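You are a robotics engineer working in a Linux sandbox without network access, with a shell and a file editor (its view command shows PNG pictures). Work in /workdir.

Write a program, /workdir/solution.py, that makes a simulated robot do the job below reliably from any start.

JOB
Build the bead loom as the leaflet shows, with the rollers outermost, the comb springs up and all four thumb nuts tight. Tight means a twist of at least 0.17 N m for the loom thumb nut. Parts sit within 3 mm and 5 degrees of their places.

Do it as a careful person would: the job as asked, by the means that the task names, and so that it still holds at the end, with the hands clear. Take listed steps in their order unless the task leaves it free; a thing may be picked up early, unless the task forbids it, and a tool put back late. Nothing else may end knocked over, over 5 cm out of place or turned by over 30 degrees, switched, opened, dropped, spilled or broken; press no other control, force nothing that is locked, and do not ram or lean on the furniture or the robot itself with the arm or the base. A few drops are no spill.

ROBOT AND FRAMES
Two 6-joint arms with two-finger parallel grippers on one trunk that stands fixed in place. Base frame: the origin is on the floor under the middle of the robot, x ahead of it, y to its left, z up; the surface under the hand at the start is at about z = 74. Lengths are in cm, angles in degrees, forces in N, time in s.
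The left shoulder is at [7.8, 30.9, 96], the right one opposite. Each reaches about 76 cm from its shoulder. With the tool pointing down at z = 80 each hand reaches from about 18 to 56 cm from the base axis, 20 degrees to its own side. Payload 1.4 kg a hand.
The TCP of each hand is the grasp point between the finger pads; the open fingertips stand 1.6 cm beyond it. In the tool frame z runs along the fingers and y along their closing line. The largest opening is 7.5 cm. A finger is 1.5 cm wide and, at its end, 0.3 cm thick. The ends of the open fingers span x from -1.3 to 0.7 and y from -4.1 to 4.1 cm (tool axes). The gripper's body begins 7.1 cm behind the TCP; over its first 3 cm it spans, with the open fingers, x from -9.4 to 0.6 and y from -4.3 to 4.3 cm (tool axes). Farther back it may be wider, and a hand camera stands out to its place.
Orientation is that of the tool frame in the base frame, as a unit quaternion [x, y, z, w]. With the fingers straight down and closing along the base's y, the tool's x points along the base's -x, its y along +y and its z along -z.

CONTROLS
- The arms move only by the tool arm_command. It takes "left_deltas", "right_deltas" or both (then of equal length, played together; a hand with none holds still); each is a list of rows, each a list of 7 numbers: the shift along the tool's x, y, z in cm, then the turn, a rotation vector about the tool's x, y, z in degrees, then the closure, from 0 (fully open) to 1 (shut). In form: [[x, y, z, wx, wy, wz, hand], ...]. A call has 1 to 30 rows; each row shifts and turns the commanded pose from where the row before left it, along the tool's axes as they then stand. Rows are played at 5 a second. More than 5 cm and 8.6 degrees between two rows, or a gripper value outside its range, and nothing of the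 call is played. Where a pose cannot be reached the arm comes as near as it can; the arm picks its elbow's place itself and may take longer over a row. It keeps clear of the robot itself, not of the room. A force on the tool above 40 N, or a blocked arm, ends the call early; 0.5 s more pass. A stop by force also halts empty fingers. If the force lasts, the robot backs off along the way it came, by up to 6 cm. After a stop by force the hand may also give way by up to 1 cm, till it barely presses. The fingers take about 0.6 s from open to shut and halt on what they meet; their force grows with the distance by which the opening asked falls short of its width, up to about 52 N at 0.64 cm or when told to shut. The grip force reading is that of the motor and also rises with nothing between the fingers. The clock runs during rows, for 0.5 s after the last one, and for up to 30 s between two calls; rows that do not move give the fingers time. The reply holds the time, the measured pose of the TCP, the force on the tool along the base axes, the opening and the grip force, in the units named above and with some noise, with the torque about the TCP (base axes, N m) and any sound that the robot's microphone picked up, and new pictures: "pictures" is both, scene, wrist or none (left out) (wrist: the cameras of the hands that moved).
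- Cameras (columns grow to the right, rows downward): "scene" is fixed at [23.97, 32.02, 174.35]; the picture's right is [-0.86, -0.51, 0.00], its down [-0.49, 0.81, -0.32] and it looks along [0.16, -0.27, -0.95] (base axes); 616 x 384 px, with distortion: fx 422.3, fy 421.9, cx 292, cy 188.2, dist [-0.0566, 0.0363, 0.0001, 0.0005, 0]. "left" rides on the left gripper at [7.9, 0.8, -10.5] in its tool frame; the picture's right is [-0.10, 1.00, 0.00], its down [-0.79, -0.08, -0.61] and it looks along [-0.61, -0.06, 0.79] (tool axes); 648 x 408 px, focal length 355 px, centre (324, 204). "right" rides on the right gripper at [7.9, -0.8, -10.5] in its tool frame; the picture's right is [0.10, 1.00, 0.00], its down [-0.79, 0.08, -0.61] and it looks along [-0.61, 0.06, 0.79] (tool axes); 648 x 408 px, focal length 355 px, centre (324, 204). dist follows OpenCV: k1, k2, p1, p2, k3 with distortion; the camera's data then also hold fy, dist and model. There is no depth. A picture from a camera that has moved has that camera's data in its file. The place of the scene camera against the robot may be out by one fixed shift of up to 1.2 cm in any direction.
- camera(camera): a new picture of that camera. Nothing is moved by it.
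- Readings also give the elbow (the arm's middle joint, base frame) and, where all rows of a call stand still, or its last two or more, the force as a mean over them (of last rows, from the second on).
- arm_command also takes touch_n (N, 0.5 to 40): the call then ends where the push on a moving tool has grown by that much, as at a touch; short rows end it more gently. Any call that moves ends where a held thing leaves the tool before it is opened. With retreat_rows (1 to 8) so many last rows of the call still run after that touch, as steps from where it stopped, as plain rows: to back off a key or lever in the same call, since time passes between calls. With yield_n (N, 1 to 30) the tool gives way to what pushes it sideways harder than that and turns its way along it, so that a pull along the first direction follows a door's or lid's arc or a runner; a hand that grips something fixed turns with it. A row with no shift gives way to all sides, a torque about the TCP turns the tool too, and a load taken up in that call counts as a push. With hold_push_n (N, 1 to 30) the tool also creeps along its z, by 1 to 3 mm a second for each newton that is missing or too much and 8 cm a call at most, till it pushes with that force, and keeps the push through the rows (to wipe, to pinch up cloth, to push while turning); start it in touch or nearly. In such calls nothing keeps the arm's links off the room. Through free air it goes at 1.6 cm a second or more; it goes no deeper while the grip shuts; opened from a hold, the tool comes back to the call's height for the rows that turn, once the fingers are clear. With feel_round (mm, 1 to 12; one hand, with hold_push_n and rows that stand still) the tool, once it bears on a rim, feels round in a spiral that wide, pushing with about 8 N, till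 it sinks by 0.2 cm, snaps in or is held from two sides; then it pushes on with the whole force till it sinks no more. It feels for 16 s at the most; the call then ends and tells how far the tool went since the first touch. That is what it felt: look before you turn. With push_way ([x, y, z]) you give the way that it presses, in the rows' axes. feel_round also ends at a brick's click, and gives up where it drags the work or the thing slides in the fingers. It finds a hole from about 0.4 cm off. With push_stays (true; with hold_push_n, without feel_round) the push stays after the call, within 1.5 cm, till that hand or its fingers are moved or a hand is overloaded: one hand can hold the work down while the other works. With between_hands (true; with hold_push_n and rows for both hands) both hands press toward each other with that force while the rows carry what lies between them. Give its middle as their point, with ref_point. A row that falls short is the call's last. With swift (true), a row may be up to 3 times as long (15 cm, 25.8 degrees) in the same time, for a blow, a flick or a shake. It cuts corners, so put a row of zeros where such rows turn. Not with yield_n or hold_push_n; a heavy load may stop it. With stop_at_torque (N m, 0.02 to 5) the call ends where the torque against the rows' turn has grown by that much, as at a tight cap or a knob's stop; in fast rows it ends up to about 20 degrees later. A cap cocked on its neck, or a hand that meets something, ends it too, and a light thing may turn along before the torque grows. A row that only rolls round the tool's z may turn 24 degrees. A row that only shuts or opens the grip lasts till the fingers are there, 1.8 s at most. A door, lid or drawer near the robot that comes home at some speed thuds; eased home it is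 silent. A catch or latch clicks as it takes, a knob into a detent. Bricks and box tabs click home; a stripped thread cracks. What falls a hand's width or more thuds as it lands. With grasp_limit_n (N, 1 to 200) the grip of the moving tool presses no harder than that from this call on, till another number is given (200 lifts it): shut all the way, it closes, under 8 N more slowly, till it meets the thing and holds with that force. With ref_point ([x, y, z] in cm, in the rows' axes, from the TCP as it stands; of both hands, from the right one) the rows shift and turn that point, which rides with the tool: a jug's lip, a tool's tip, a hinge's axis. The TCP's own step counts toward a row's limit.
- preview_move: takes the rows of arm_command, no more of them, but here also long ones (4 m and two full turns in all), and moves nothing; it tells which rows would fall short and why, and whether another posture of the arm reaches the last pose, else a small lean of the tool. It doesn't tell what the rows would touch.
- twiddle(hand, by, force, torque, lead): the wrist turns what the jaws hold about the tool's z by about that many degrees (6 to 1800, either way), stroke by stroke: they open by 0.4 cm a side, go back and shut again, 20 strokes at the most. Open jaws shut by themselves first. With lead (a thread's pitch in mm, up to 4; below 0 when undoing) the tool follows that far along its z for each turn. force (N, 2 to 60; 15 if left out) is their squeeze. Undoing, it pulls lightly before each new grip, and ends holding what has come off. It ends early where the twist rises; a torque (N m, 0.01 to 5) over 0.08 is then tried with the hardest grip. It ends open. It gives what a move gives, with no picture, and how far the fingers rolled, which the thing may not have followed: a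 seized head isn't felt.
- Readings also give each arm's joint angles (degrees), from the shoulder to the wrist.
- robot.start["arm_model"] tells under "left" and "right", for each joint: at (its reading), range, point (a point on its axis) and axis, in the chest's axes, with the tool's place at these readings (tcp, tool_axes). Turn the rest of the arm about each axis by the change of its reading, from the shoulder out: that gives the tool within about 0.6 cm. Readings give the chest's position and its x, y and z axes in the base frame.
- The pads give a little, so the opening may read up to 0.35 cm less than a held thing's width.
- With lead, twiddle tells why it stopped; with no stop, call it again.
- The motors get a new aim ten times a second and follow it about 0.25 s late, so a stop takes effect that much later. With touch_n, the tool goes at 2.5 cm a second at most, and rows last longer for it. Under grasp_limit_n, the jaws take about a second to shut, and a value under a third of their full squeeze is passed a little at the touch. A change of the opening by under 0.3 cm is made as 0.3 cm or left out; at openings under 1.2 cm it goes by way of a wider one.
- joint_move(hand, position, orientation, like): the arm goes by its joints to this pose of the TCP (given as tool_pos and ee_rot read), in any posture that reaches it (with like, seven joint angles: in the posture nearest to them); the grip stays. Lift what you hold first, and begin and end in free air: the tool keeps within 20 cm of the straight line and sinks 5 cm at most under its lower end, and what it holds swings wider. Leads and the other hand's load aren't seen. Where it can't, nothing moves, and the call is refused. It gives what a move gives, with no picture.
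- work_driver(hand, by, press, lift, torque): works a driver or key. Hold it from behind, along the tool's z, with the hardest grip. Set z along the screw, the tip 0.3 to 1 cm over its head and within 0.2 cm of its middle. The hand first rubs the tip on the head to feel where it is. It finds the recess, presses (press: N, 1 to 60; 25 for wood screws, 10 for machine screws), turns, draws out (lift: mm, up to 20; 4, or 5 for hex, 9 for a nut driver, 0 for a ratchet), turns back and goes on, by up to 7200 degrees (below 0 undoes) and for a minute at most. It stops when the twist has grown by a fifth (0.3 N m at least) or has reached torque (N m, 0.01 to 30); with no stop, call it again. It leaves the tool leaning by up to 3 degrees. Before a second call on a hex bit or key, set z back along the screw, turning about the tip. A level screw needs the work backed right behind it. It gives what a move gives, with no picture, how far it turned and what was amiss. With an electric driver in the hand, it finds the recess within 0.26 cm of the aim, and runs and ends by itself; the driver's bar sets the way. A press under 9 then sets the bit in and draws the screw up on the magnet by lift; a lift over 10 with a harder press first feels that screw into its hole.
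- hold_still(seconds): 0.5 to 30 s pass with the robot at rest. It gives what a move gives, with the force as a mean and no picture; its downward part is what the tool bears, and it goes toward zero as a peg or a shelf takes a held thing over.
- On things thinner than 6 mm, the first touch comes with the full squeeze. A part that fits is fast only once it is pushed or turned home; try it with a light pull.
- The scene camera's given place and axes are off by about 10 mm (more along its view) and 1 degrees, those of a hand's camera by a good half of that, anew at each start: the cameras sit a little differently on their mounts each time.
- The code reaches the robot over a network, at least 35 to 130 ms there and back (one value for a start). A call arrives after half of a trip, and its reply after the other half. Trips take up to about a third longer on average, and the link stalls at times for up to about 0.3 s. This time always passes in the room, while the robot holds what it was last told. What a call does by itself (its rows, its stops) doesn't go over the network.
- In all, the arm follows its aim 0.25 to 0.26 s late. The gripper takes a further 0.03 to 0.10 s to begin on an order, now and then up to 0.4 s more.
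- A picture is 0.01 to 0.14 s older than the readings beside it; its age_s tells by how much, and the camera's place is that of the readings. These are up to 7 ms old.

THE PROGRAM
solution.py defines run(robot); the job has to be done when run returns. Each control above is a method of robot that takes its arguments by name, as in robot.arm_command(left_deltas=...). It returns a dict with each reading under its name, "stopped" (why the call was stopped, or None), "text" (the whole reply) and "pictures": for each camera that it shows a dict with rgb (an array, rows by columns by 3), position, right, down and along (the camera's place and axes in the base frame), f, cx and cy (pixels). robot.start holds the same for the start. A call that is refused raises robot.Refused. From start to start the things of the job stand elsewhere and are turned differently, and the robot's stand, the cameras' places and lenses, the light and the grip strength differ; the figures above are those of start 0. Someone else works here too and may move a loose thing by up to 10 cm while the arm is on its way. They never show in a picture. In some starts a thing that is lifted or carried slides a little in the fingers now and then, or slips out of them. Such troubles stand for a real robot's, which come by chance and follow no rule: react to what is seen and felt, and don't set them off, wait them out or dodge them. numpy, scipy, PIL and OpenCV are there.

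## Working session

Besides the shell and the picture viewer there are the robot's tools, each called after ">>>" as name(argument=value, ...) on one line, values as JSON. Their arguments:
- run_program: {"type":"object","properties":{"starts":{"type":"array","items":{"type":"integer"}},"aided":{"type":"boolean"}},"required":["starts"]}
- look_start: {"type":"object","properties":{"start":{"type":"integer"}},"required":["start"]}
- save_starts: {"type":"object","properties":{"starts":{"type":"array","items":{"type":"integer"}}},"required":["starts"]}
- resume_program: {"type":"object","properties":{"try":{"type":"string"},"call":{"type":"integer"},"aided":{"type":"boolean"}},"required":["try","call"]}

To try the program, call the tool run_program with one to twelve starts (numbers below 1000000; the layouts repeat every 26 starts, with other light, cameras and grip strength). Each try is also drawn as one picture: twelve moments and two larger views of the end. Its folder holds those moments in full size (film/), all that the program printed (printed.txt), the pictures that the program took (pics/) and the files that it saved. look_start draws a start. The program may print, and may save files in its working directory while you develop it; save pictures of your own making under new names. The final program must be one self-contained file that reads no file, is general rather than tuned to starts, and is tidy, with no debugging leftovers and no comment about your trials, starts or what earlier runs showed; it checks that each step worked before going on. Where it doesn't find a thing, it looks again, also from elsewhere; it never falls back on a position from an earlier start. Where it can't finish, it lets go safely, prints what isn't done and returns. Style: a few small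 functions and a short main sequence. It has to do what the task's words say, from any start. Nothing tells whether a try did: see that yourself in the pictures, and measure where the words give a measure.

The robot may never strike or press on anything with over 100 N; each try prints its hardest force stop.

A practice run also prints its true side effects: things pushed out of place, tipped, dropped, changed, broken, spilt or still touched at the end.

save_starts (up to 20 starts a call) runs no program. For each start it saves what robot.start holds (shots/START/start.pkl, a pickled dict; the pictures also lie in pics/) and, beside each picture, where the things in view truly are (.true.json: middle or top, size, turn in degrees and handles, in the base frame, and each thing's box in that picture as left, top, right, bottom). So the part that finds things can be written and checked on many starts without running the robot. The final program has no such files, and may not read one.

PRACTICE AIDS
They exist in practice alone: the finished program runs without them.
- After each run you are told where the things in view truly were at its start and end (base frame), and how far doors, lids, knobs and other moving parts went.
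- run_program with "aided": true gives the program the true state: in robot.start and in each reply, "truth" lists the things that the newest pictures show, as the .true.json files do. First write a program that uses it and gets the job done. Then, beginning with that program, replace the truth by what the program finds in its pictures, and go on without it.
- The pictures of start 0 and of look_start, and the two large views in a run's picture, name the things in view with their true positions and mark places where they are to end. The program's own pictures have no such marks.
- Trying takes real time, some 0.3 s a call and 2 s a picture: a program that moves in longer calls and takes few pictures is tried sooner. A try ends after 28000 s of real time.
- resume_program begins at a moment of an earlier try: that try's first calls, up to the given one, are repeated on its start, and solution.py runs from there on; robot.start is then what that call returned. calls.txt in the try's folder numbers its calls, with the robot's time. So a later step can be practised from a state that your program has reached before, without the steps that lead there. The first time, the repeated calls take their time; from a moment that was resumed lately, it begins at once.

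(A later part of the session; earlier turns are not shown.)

```bash
cd /workdir && wc -l src/*.py dev/*.py && cat src/a_geometry.py src/b_parts.py
```

```text
   164 src/a_geometry.py
   116 src/b_parts.py
   242 src/c_vision.py
    83 src/d_hand.py
   300 src/e_arm.py
   187 src/f_plan.py
   277 src/g_bench.py
   203 src/h_skills.py
    38 dev/arm1.py
    17 dev/build.py
    21 dev/bund.py
    24 dev/bund2.py
    46 dev/cal1.py
    10 dev/cal2.py
    11 dev/cal3.py
    31 dev/cal4.py
    49 dev/cal5.py
    10 dev/cmp1.py
    39 dev/dims.py
    47 dev/dry.py
    15 dev/fing1.py
    30 dev/fing2.py
    25 dev/geo1.py
    16 dev/geo2.py
    15 dev/grid.py
    86 dev/hooks.py
    27 dev/inhand.py
    26 dev/kin.py
    17 dev/lagplot.py
    19 dev/lay.py
    29 dev/lib.py
    30 dev/lib0.py
    19 dev/low.py
     7 dev/m1.py
    34 dev/m2.py
    16 dev/m3.py
    15 dev/m4.py
    21 dev/m5.py
    10 dev/m6.py
    22 dev/map.py
    22 dev/mock.py
     9 dev/mont.py
     7 dev/pl.py
    18 dev/plot.py
    38 dev/replay.py
    16 dev/simset.py
    12 dev/stiff.py
     8 dev/sub.py
    20 dev/surv.py
     4 dev/sv.py
    13 dev/tab.py
    21 dev/tau.py
    39 dev/vis0.py
  2621 total
"""Builds the bead loom with two arms, guided by the cameras on the hands.

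Lengths are in cm and angles in degrees. A pose is a 4 x 4 matrix, and most
functions also take stacks of poses.
"""
import contextlib
import functools
import itertools
from dataclasses import dataclass

import cv2
import numpy as np
from numpy.linalg import inv, norm
from scipy.optimize import least_squares
from scipy.spatial import ConvexHull
from scipy.spatial.transform import Rotation

# ---------------------------------------------------------------- poses

X, Y, Z = 0, 1, 2
RANDOM = np.random.default_rng(0)


def twist(step):
    """The pose for a shift and a rotation vector, six numbers in all."""
    step = np.asarray(step, float)
    pose = np.zeros(step.shape[:-1] + (4, 4))
    turns = Rotation.from_rotvec(step[..., 3:].reshape(-1, 3), degrees=True)
    pose[..., :3, :3] = turns.as_matrix().reshape(step.shape[:-1] + (3, 3))
    pose[..., :3, 3] = step[..., :3]
    pose[..., 3, 3] = 1
    return pose


def untwist(pose):
    turns = Rotation.from_matrix(pose[..., :3, :3].reshape(-1, 3, 3)).as_rotvec(degrees=True)
    return np.concatenate([pose[..., :3, 3], turns.reshape(pose.shape[:-2] + (3,))], -1)


def shift(x=0.0, y=0.0, z=0.0):
    x, y, z = np.broadcast_arrays(x, y, z)
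    pose = np.tile(np.eye(4), x.shape + (1, 1))
    pose[..., :3, 3] = np.stack([x, y, z], -1)
    return pose


def turn(axis, degrees):
    angle = np.radians(degrees)
    pose = np.tile(np.eye(4), np.shape(angle) + (1, 1))
    i, j = (axis + 1) % 3, (axis + 2) % 3
    pose[..., i, i] = pose[..., j, j] = np.cos(angle)
    pose[..., j, i], pose[..., i, j] = np.sin(angle), -np.sin(angle)
    return pose


def rotate(pose, vectors):
    return vectors @ np.swapaxes(pose[..., :3, :3], -1, -2)


def carry(pose, points):
    return rotate(pose, points) + pose[..., None, :3, 3]


def spot(pose):
    return pose[..., :3, 3]


def about(frame, motion):
    """A motion given in the axes of a frame, as a motion of the world."""
    return frame @ motion @ inv(frame)


def level(pose, height):
    """The pose set flat at that height."""
    return shift(pose[X, 3], pose[Y, 3], height) @ turn(Z, np.degrees(np.arctan2(pose[Y, X], pose[X, X])))


def angle_between(a, b):
    return np.degrees(np.arccos(np.clip((a * b).sum(-1), -1, 1)))


def unit(vectors):
    return vectors / (norm(vectors, axis=-1, keepdims=True) + 1e-12)


# ---------------------------------------------------------------- shapes

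def box(x, y, z):
    """Corners of a box; each extent is a pair of limits or a half width."""
    return np.array(list(itertools.product(*[e if np.ndim(e) else (-e, e) for e in (x, y, z)])), float)


def circle(radius, z, count=32):
    angle = np.arange(count) * 2 * np.pi / count
    return np.c_[radius * np.cos(angle), radius * np.sin(angle), np.full(count, z)]


def rod(radius, low, high, count=32):
    return np.vstack([circle(radius, low, count), circle(radius, high, count)])


def slab(outline, half):
    """An outline in x and z, drawn out to both sides along y."""
    return np.array([(x, y, z) for x, z in outline for y in (-half, half)], float)


def edge_samples(start, end, normal_a, normal_b, step):
    """Rows of point, direction and the normals of the two faces along an edge."""
    count = max(1, round(norm(end - start) / step))
    points = start + (np.arange(count)[:, None] + 0.5) / count * (end - start)
    return np.c_[points, np.tile(np.r_[unit(end - start), normal_a, normal_b], (count, 1))]


class Shape:
    """A rigid body of convex pieces. Trim has another colour; rims are outlines on faces that look up."""

    def __init__(self, pieces, trim=(), rims=(), step=0.25, bevel=0.0):
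        self.pieces, self.rims, self.trim = [*pieces, *trim], rims, [Shape([piece], step=5) for piece in trim]
        hulls = [ConvexHull(piece) for piece in self.pieces]
        planes = [np.unique(hull.equations.round(5) + 0.0, axis=0) for hull in hulls]
        self.planes = np.vstack(planes)
        self.firsts = np.cumsum([0] + [len(p) for p in planes[:-1]])
        self.corners = np.vstack(self.pieces)
        self.centre = (self.corners.min(0) + self.corners.max(0)) / 2
        self.radius = norm(self.corners - self.centre, axis=1).max()
        edges = [self._open_edges(i, hull, step) for i, hull in enumerate(hulls)]
        self.coloured = np.repeat(np.arange(len(edges)) < len(pieces), [len(e) for e in edges])
        for rows in edges[:len(pieces)]:
            rows[:, :3] -= bevel * unit(rows[:, 6:9] + rows[:, 9:])
        up = np.array([0.0, 0.0, 1.0])
        edges += [edge_samples(a, b, up, up, step) for rim in rims for a, b in zip(rim, np.roll(rim, -1, 0))]
        self.edges = np.vstack(edges)
        self.on_rim = np.arange(len(self.edges)) >= len(self.coloured)
        self.coloured = np.r_[self.coloured, np.zeros(self.on_rim.sum(), bool)]
        low, high = np.vstack(pieces).min(0), np.vstack(pieces).max(0)
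        cloud = RANDOM.uniform(low, high, (600, 3))
        self.core = cloud[self.distances(cloud)[:, :len(pieces)].min(1) < -0.05][:120]

    def _open_edges(self, index, hull, step):
        rows = []
        for a, neighbours in enumerate(hull.neighbors):
            for b in neighbours[neighbours > a]:
                if hull.equations[a, :3] @ hull.equations[b, :3] < 0.9999:
                    ends = hull.points[np.intersect1d(hull.simplices[a], hull.simplices[b])]
                    if len(rows) < 4 or RANDOM.uniform() < 1.5 * norm(ends[1] - ends[0]) / step:
                        rows.append(edge_samples(*ends, hull.equations[a, :3], hull.equations[b, :3], step))
        rows = np.vstack(rows)
        others = np.delete(self.distances(rows[:, :3]), index, 1)
        return rows[(others > 0.005).all(1)]

    def distances(self, points):
        """Signed distance, never overstated, from each point to each piece."""
        return np.maximum.reduceat(points @ self.planes[:, :3].T + self.planes[:, 3], self.firsts, -1)

    def hides(self, points, eye, margin):
        """Which points lie behind the body, grown by the margin, as seen from the eye."""
        here = points @ self.planes[:, :3].T + self.planes[:, 3] - margin
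        slope = self.planes[:, :3] @ eye + self.planes[:, 3] - margin - here
        cross = -here / np.where(abs(slope) < 1e-9, 1e-9, slope)
        enters = np.maximum.reduceat(np.where(slope <= -1e-9, cross, 0), self.firsts, 1)
        leaves = np.minimum.reduceat(np.where(slope > -1e-9, cross, 1), self.firsts, 1)
        return (np.maximum(enters, 0) < np.minimum(leaves, 1)).any(1)


# ---------------------------------------------------------------- the kit

TABLE = 74.0
BASE_TOP = 2.2
CHEEK_TOP = 4.95
MORTISES = [(x, y) for x in (4.5, -4.5) for y in (-12.5, 12.5)]

BASE = Shape([box(6.4, 17, (0.28, BASE_TOP))], step=0.5, rims=[
    np.array([(x + a * 0.705, y + b * 2.01, BASE_TOP) for a, b in ((1, 1), (-1, 1), (-1, -1), (1, -1))])
    for x, y in MORTISES])
CHEEK = Shape([
    box(2.0, 0.7, (-1.45, 0)), box(3.4, 0.7, (0, 2.35)), box((-3.4, 1.35), 0.7, (2.35, 3.95)),
    slab([(-3.4, 3.95), (-2.65, 3.95), (-2.65, 4.8), (-2.8, CHEEK_TOP), (-3.4, CHEEK_TOP)], 0.7),
    slab([(-1.35, 3.95), (1.35, 3.95), (1.35, 4.8), (1.2, CHEEK_TOP), (-1.2, CHEEK_TOP), (-1.35, 4.8)], 0.7),
    slab([(3.4, 2.35), (2.65, 2.35), (2.65, 4.8), (2.8, CHEEK_TOP), (3.4, CHEEK_TOP)], 0.7),
], trim=[np.vstack([rod(0.3, CHEEK_TOP, 6.33, 16), circle(0.2, 6.47, 16)])], rims=[circle(0.32, CHEEK_TOP, 10)], bevel=0.025)
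ROLLER = Shape([rod(1.2, -3.65, 3.65), rod(0.6, -5.3, 5.3)])
COMB = Shape([box(5.2, 0.6, (0, 1.0)), box(3.65, 0.6, (-0.6, 0))],
             trim=[carry(shift(z=1.3) @ turn(Y, 90), rod(0.4, -3, 3, 16))], bevel=0.02)
CAP = Shape([box(3.4, 1.15, (0, 0.8)), box(1.1, (0.8, 1.15), (-0.6, 0)), box(1.1, (-1.15, -0.8), (-0.6, 0))],
            rims=[circle(0.36, 0.8, 12)], bevel=0.02)
NUT = Shape([rod(1.2, -0.7, 0.7)], rims=[circle(0.32, 0.7, 12)], bevel=0.03)
RACK = Shape([box(4.2, 11.0, (0, 1.85))], step=0.5)
TRAY = Shape([box(5.2, 10.3, (0, 0.4)), box((3.8, 5.2), 10.3, (0.4, 1.9)), box((-5.2, -3.8), 10.3, (0.4, 1.9))], step=0.5)
RACK_SLOTS = shift(0, np.array([-8.25, -2.75, 2.75, 8.25]), 2.0)
FULL_RACK = Shape(RACK.pieces + [carry(slot, box(3.4, 0.7, (-0.15, CHEEK_TOP - 1))) for slot in RACK_SLOTS], step=0.5)
ROOM = Shape([slab([(21.3, 0), (40, 0), (40, 28), (30, 28)], 21.5)] + [
    carry(turn(Z, side * 45), box((43.6, 60), 60, (0, 80))) for side in (-1, 1)], step=20)


@dataclass
class Grip:
    """Where the pads take a part (y of the frame is their closing line), and how far the tips may reach past."""
    frame: np.ndarray
    width: float
    reaches: tuple
    cost: float = 0.0


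@dataclass(eq=False)
class Kind:
    """A sort of part. `alike` are the turns that leave it as it is, `rests` the ways it lies on a top."""
    name: str
    shape: Shape
    colour: str
    alike: np.ndarray
    rests: list
    grips: list
    seats: list
    entries: tuple          # the heights above its seat at which it has to find its way into the loom,
    drop: float             # the height from which it may be let go,
    within: float = 0.06    # how well it has to be aimed,
    push: float = 8.0       # and the force that brings it home

    def __post_init__(self):
        self.rests = [shift(z=-carry(rest, self.shape.corners)[:, Z].min()) @ rest for rest in self.rests]
        options = [(grip.frame @ turn(Y, angle) @ shift(z=reach - 1.6), grip.width, grip.cost + 0.25 * rank)
                   for grip in self.grips for rank, reach in enumerate(grip.reaches) for angle in np.arange(0, 360, 7.5)]
        self.holds, self.widths, self.costs = map(np.array, zip(*options))

    def nearest_alike(self, pose, wanted):
        """Of all the poses that leave a part as it lies, the one most like the pose wanted."""
        steps = untwist(inv(pose @ self.alike) @ wanted)
        best = norm(steps[:, 3:], axis=1).argmin()
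        return pose @ self.alike[best] @ turn(Z, steps[best, 5] * (self.alike is ALL_ROUND))


def on_cheek(x, y):
    """The pose on the base of the cheek in that mortise, its deep slot outermost."""
    return shift(x, y, BASE_TOP) @ turn(Z, np.sign(y) * 90)


LEVEL, HALF_TURN, ACROSS = np.eye(4), turn(Z, [0, 180]), turn(Z, 90)
ON_SIDE, ON_BACK = turn(X, 90), turn(X, 180)
ALL_ROUND = np.concatenate([turn(Z, np.arange(0, 360, 10)) @ flip for flip in (LEVEL, ON_BACK)])
CHEEKS = Kind("cheek", CHEEK, "wood", LEVEL[None], [LEVEL, ON_SIDE, turn(X, -90)],
              [Grip(shift(z=3.6) @ way, 1.4, (1.2,)) for way in HALF_TURN]
              + [Grip(shift(z=3.4) @ ACROSS @ way, 6.8, (0.9, 0.4), 0.5) for way in HALF_TURN],
              [on_cheek(x, y) for x, y in MORTISES], (1.45,), 0.3, 0.045, 20.0)
ROLLERS = Kind("roller", ROLLER, "blue", ALL_ROUND, [turn(Y, 90)],
               [Grip(LEVEL, 2.4, (0.7, 0.45)), Grip(shift(z=2.3), 2.4, (0.55,), 0.8)],
               [shift(0, y, BASE_TOP + 2.95) @ turn(Y, 90) for y in (-14.5, 14.5)], (2.95,), 0.5)
COMBS = Kind("comb bar", COMB, "red", HALF_TURN, [LEVEL, ON_SIDE],
             [Grip(shift(z=0.4), 1.2, (0.55, 0.3))] + [Grip(shift(x, 0, 0.4), 1.2, (0.4,), 0.3 * abs(x)) for x in (-4.2, -1.8, 1.8, 4.2)],
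             [shift(0, y, BASE_TOP + 3.95) for y in (-10.5, 10.5)], (1.6, 0.6), 0.33)
CAPS = Kind("cap", CAP, "black", HALF_TURN, [LEVEL, ON_BACK, ON_SIDE],
            [Grip(shift(z=0.3), 2.3, (0.55, 0.3)), Grip(shift(z=0.45) @ ACROSS, 6.8, (0.3, 0.0, -0.2), 1.5)],
            [on_cheek(x, y) @ shift(z=CHEEK_TOP) for x, y in MORTISES], (1.55,), 0.45)
NUTS = Kind("thumb nut", NUT, "yellow", ALL_ROUND, [LEVEL, ON_SIDE], [Grip(LEVEL, 2.4, (0.4, 0.2, 0.0))],
            [shift(x, y, BASE_TOP + CHEEK_TOP + 1.5) for x, y in MORTISES], (0.75,), 0.55)
KINDS = [CHEEKS, ROLLERS, COMBS, CAPS, NUTS]


@functools.cache
def loom_shape(seats):
    """The base with cheeks in those seats, as one body."""
    cheeks = [[carry(CHEEKS.seats[seat], piece) for piece in CHEEK.pieces] for seat in seats]
    return Shape(BASE.pieces + [piece for cheek in cheeks for piece in cheek[:-1]], [cheek[-1] for cheek in cheeks],
                 [carry(CHEEKS.seats[seat], CHEEK.rims[0]) if seat in seats else rim for seat, rim in enumerate(BASE.rims)], 0.35)


@dataclass(eq=False)
class Part:
    kind: Kind
    pose: np.ndarray
    seat: int = None
    held: np.ndarray = None     # its pose in the tool's frame while a hand has it,
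    width: float = None         # and the gap of the fingers on it
    proof: float = 0.0          # of a cheek, how clearly the pictures show which end is which
    tight: bool = False

    @property
    def body(self):
        return self.kind.shape, self.pose
```

```bash
cd /workdir && cat src/c_vision.py
```

```text
# ---------------------------------------------------------------- vision

def colour_masks(rgb, mat):
    """Where each colour shows, judged against the colour of the green mat, and that colour."""
    light = np.log(cv2.GaussianBlur(rgb, (0, 0), 0.9) + 4)
    red, blue = light[..., 0] - light[..., 1], light[..., 2] - light[..., 1]
    green = (red < -0.07) & (blue < -0.08) & (rgb[..., 1] > 40)
    if green.mean() > 0.02:
        mat = np.median(light[green], 0)
    red, blue = red - mat[0] + mat[1], blue - mat[2] + mat[1]
    bright = (light - mat).max(2)
    warmth = blue + 1.35 * red
    return mat, {
        "blue": blue - red > 0.55,
        "red": red + 0.5 * blue > 0.75,
        "yellow": blue < -0.56,
        "wood": (red > 0.44) & (warmth < 0.55) & (blue > -0.56),
        "brown": (red > 0.37) & (red < 0.75) & (warmth > 0.55) & (bright < 0.3),
        "grey": (abs(red - 0.19) < 0.11) & (abs(blue - 0.2) < 0.13) & (bright < 0.4),
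        "black": (abs(red - 0.19) < 0.11) & (abs(blue - 0.2) < 0.13) & (bright < -0.2),
    }


def sample(image, pixels):
    flat = pixels.reshape(len(pixels), -1, 2).astype(np.float32)
    values = cv2.remap(image, flat[..., 0], flat[..., 1], cv2.INTER_LINEAR, borderMode=cv2.BORDER_REPLICATE)
    return values.reshape(pixels.shape[:-1] + image.shape[2:])


@dataclass
class Match:
    """A body fitted to a picture: how much of it shows, and how well its edges and colour agree."""
    pose: np.ndarray
    seen: int = 0
    edges: float = 0.0
    colour: float = 0.0
    closeness: float = 0.0
    step: np.ndarray = None
    information: np.ndarray = None

    @property
    def score(self):
        return self.closeness * self.colour * self.seen / (self.seen + 8)

    @property
    def good(self):
        return self.seen >= 12 and self.edges > 0.55 and self.colour > 0.6


class View:
    """A picture from a hand's camera, whose pose is `eye`; `hand` lists the bodies of that hand."""

    def __init__(self, picture, eye, hand, mat):
        rgb = picture["rgb"].astype(np.float32)
        self.eye, self.hand = eye, hand
        self.focal, self.middle = picture["f"], np.array([picture["cx"], picture["cy"]]) - 0.5
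        self.size = np.array(rgb.shape[1::-1])
        self.image = np.sqrt(cv2.GaussianBlur(rgb, (0, 0), 0.7) + 4) * 20
        self.mat, self.masks = colour_masks(rgb, mat)
        self.masks["black"] &= ~self.cover(hand, 3)
        self.masks["any wood"] = self.masks["wood"] | self.masks["brown"]
        self._blurred = {}

    def project(self, points):
        local = (points - spot(self.eye)) @ self.eye[:3, :3]
        return local[..., :2] / np.maximum(local[..., 2:], 0.3) * self.focal + self.middle

    def on_plane(self, pixels, height):
        rays = rotate(self.eye, np.c_[(pixels - self.middle) / self.focal, np.ones(len(pixels))])
        return spot(self.eye) + rays * (height - self.eye[Z, 3]) / np.minimum(rays[:, 2:], -1e-3)

    def cover(self, bodies, margin=0):
        """The pixels that the bodies take up."""
        mask = np.zeros(self.size[::-1], np.uint8)
        for shape, pose in bodies:
            for piece in shape.pieces:
                outline = cv2.convexHull((self.project(carry(pose, piece)) * 8).astype(np.int32))
                cv2.fillConvexPoly(mask, outline, 1, shift=3)
        return cv2.dilate(mask, np.ones((2 * margin + 1,) * 2)) > 0

    def shows(self, points, bodies):
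        """Which points lie in the picture and behind none of the bodies."""
        pixels = self.project(points)
        shown = ((pixels > 3) & (pixels < self.size - 4)).all(1) & ((points - spot(self.eye)) @ self.eye[:3, Z] > 3)
        for shape, pose in [*self.hand, *bodies]:
            back = inv(pose)
            shown[shown] = ~shape.hides(carry(back, points[shown]), spot(back @ self.eye), 0.12)
        return shown

    def visible_edges(self, shape, pose, bodies):
        """Indices of the edge samples that show, and which of them lie on the outline."""
        eye = spot(inv(pose) @ self.eye)
        points, normals = shape.edges[:, :3], shape.edges[:, 6:].reshape(-1, 2, 3)
        facing = (normals * unit(eye - points)[:, None]).sum(2)
        outline = facing[:, 0] * facing[:, 1] < 0
        crease = ((normals[:, 0] * normals[:, 1]).sum(1) < 0.75) | shape.on_rim
        index = np.flatnonzero(outline | (crease & (facing.min(1) > 0.12)))
        index = index[~shape.hides(points[index], eye, -0.02)]
        index = index[self.shows(carry(pose, points[index]), bodies)]
        return index, outline[index]

    def edge_pixels(self, edges, pose):
        """Pixels of edge samples and the normals there, pointing out of the body."""
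        pixels = self.project(carry(pose, edges[:, :3]))
        along = unit(self.project(carry(pose, edges[:, :3] + 0.01 * edges[:, 3:6])) - pixels)
        outward = self.project(carry(pose, edges[:, :3] + 0.01 * (edges[:, 6:9] + edges[:, 9:]))) - pixels
        normals = along[:, ::-1] * [1, -1]
        return pixels, normals * np.where((normals * outward).sum(1, keepdims=True) < 0, -1, 1)

    def contrasts(self, pixels, normals, reach):
        """Offsets along the normals, the picture's contrast at each, and where that has its peaks."""
        offsets = np.arange(-reach - 1, reach + 1.1, 0.5)
        line = pixels[:, None] + offsets[:, None] * normals[:, None]
        profile = sum(sample(self.image, line + k * normals[:, None, ::-1] * [1, -1]) for k in (-1.2, 0, 1.2)) / 3
        slope = norm(profile[:, 2:] - profile[:, :-2], axis=2)
        peaks = np.where((slope[:, 1:-1] >= slope[:, :-2]) & (slope[:, 1:-1] > slope[:, 2:]), slope[:, 1:-1], 0)
        return offsets[1:-1], slope, np.pad(peaks, ((0, 0), (1, 1)))

    def nearest_edges(self, pixels, normals, reach):
        """Offset along each normal to the most marked edge near by, and its contrast."""
        offsets, slope, peaks = self.contrasts(pixels, normals, reach)
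        best = np.maximum((peaks ** 0.5 * np.exp(-0.5 * (offsets / reach) ** 2)).argmax(1), 1)
        before, peak, after = (slope[np.arange(len(best)), best + k] for k in (-1, 0, 1))
        fine = np.clip(0.25 * (before - after) / np.minimum(before - 2 * peak + after, -1e-6), -0.5, 0.5)
        return offsets[best] + fine, np.where(peaks.max(1) > 0, peak, 0)

    def blurred(self, colour, blur):
        if (colour, blur) not in self._blurred:
            self._blurred[colour, blur] = cv2.GaussianBlur(self.masks[colour].astype(np.float32), (0, 0), blur)
        return self._blurred[colour, blur]

    def colour_share(self, shape, colour, pose, bodies):
        points = carry(pose, shape.core)
        points = points[self.shows(points, [*bodies, *((trim, pose) for trim in shape.trim)])]
        return sample(self.blurred(colour, 0.5), self.project(points)).mean() if len(points) else 0.0

    def locate(self, shape, colour, guess, spread, bodies=(), axes=None):
        """Finds a body near a guess. The spread is the doubt in shift and turn, along the axes of a pose or the world's."""
        frame = np.eye(4) if axes is None else axes.copy()
        frame[:3, 3] = carry(guess, shape.centre)[0]
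        bodies = [(other, pose) for other, pose in bodies if self.may_hide(other, pose, frame, shape.radius)]
        fit = Fit(self, shape, colour, guess, frame, np.array(spread, float), bodies)
        best = fit.refine(np.zeros(6))
        for _ in range(3):
            if best.edges < 0.9 or best.colour < 0.8:
                best = max(best, fit.refine(fit.by_colour()), key=lambda match: match.score)
        for _ in range(3):
            if best.seen >= 12 and best.colour > 0.5 and best.closeness < 0.85:
                best = max(best, fit.refine(fit.by_edges(best.step), (2, 2, 2)), key=lambda match: match.score)
        return best

    def locate_within(self, shape, colour, guess, spreads, bodies=(), axes=None):
        """Tries ever wider spreads; a wider one has to give a clearly better match."""
        best = Match(guess)
        for spread in spreads:
            if not (best.good and best.edges > 0.85):
                match = self.locate(shape, colour, guess, spread, bodies, axes)
                best = match if match.score > best.score + 0.06 else best
        return best

    def may_hide(self, shape, pose, target, radius):
        ray, away = spot(target) - spot(self.eye), carry(pose, shape.centre)[0] - spot(self.eye)
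        return norm(away - ray * np.clip(away @ ray / (ray @ ray), 0, 1)) < shape.radius + radius + 2


@dataclass
class Fit:
    """The search for a body in a view. Its poses are steps from the guess, along the axes of the frame."""
    view: View
    shape: Shape
    colour: str
    guess: np.ndarray
    frame: np.ndarray
    spread: np.ndarray
    bodies: list

    def pose(self, steps):
        return about(self.frame, twist(steps)) @ self.guess

    def edges(self, step):
        """For the edge samples that show: pixels, normals, shift along these for each step, and which are sure to stand out."""
        index, outline = self.view.visible_edges(self.shape, self.pose(step), self.bodies)
        pixels, normals = self.view.edge_pixels(self.shape.edges[index], self.pose(step))
        moved = self.view.project(carry(self.pose(step + np.eye(6) * 1e-3), self.shape.edges[index, :3]))
        return pixels, normals, ((moved - pixels) * normals).sum(2).T / 1e-3, outline | self.shape.on_rim[index]

    def by_colour(self):
        """The step that lays the outline best on the coloured patch."""
        view, shape, step, width = self.view, self.shape, np.zeros(6), self.spread
        scale = view.focal / norm(spot(self.guess) - spot(view.eye))
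        for count in (2500, 800, 400):
            index, outline = view.visible_edges(shape, self.pose(step), self.bodies)
            edges = shape.edges[index[outline & shape.coloured[index]]]
            if len(edges) < 8:
                break
            edges = edges[::1 + len(edges) // 120]
            normals = view.edge_pixels(edges, self.pose(step))[1]
            blur = np.clip(np.round(0.3 * scale * max(width[:3].max(), 0.01 * shape.radius * width[3:].max())), 1, 12)
            steps = step + RANDOM.normal(size=(count, 6)) * width
            pixels = view.project(carry(self.pose(steps), edges[:, :3]))
            mask = view.blurred(self.colour, blur)
            score = (sample(mask, pixels - blur * normals) - sample(mask, pixels + blur * normals)).mean(1)
            step, width = steps[(score - 0.004 * ((steps / self.spread) ** 2).sum(1)).argmax()], width * 0.35
        return step

    def by_edges(self, start, reach=12):
        """The step near by that lays most edges on edges of the picture, looking farthest where the fit is held least."""
        pixels, normals, slopes, _ = self.edges(start)
        offsets, _, peaks = self.view.contrasts(pixels, normals, reach)
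        near = np.exp(-(offsets[:, None] - offsets) ** 2 / 1.2)
        votes = np.pad((np.clip((peaks - 3) / 6, 0, 1)[..., None] * near).max(1), ((0, 0), (1, 1)))
        scatter = np.linalg.cholesky(inv(slopes.T @ slopes / (0.5 * len(slopes)) + np.diag(self.spread ** -2.0))).T
        steps = np.zeros((1, 6))
        for width in (2.5, 0.8, 0.3):
            steps = np.vstack([steps, steps[RANDOM.integers(len(steps), size=1500)] + RANDOM.normal(size=(1500, 6)) @ scatter * width])
            columns = np.clip(np.rint((steps @ slopes.T - offsets[0]) * 2).astype(int) + 1, 0, len(offsets) + 1)
            score = votes[np.arange(len(slopes)), columns].sum(1) - 0.2 * (((start + steps) / self.spread) ** 2).sum(1)
            steps = steps[np.argsort(-score)[:12]]
        return start + steps[0]

    def refine(self, step, reaches=(4, 3, 2, 2)):
        """Draws the body's edges to the nearest ones in the picture."""
        prior = np.diag(6 / self.spread ** 2)
        for reach in reaches:
            pixels, normals, slopes, sure = self.edges(step)
            if sure.sum() < 8:
                return Match(self.guess)
            offsets, contrast = self.view.nearest_edges(pixels, normals, reach)
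            trust = np.clip((contrast - 4) / 12, 0, 1) * np.where(sure, 1, 0.5)
            change = np.zeros(6)
            for _ in range(6):
                misses = offsets - slopes @ change
                weights = trust / (1 + (misses / (reach / 4)) ** 2)
                information = slopes.T @ (weights[:, None] * slopes)
                change = np.linalg.solve(information + prior, slopes.T @ (weights * offsets) - prior @ step)
            step = step + change
        agree = ((abs(misses) < 1) & (contrast > 6))[sure].mean()
        closeness = (np.exp(-(misses / 0.9) ** 2) * np.clip((contrast - 3) / 4, 0, 1)).mean() - 0.04 * step @ prior @ step / len(sure)
        share = self.view.colour_share(self.shape, self.colour, self.pose(step), self.bodies)
        return Match(self.pose(step), sure.sum(), agree, share, closeness, step, information)
```

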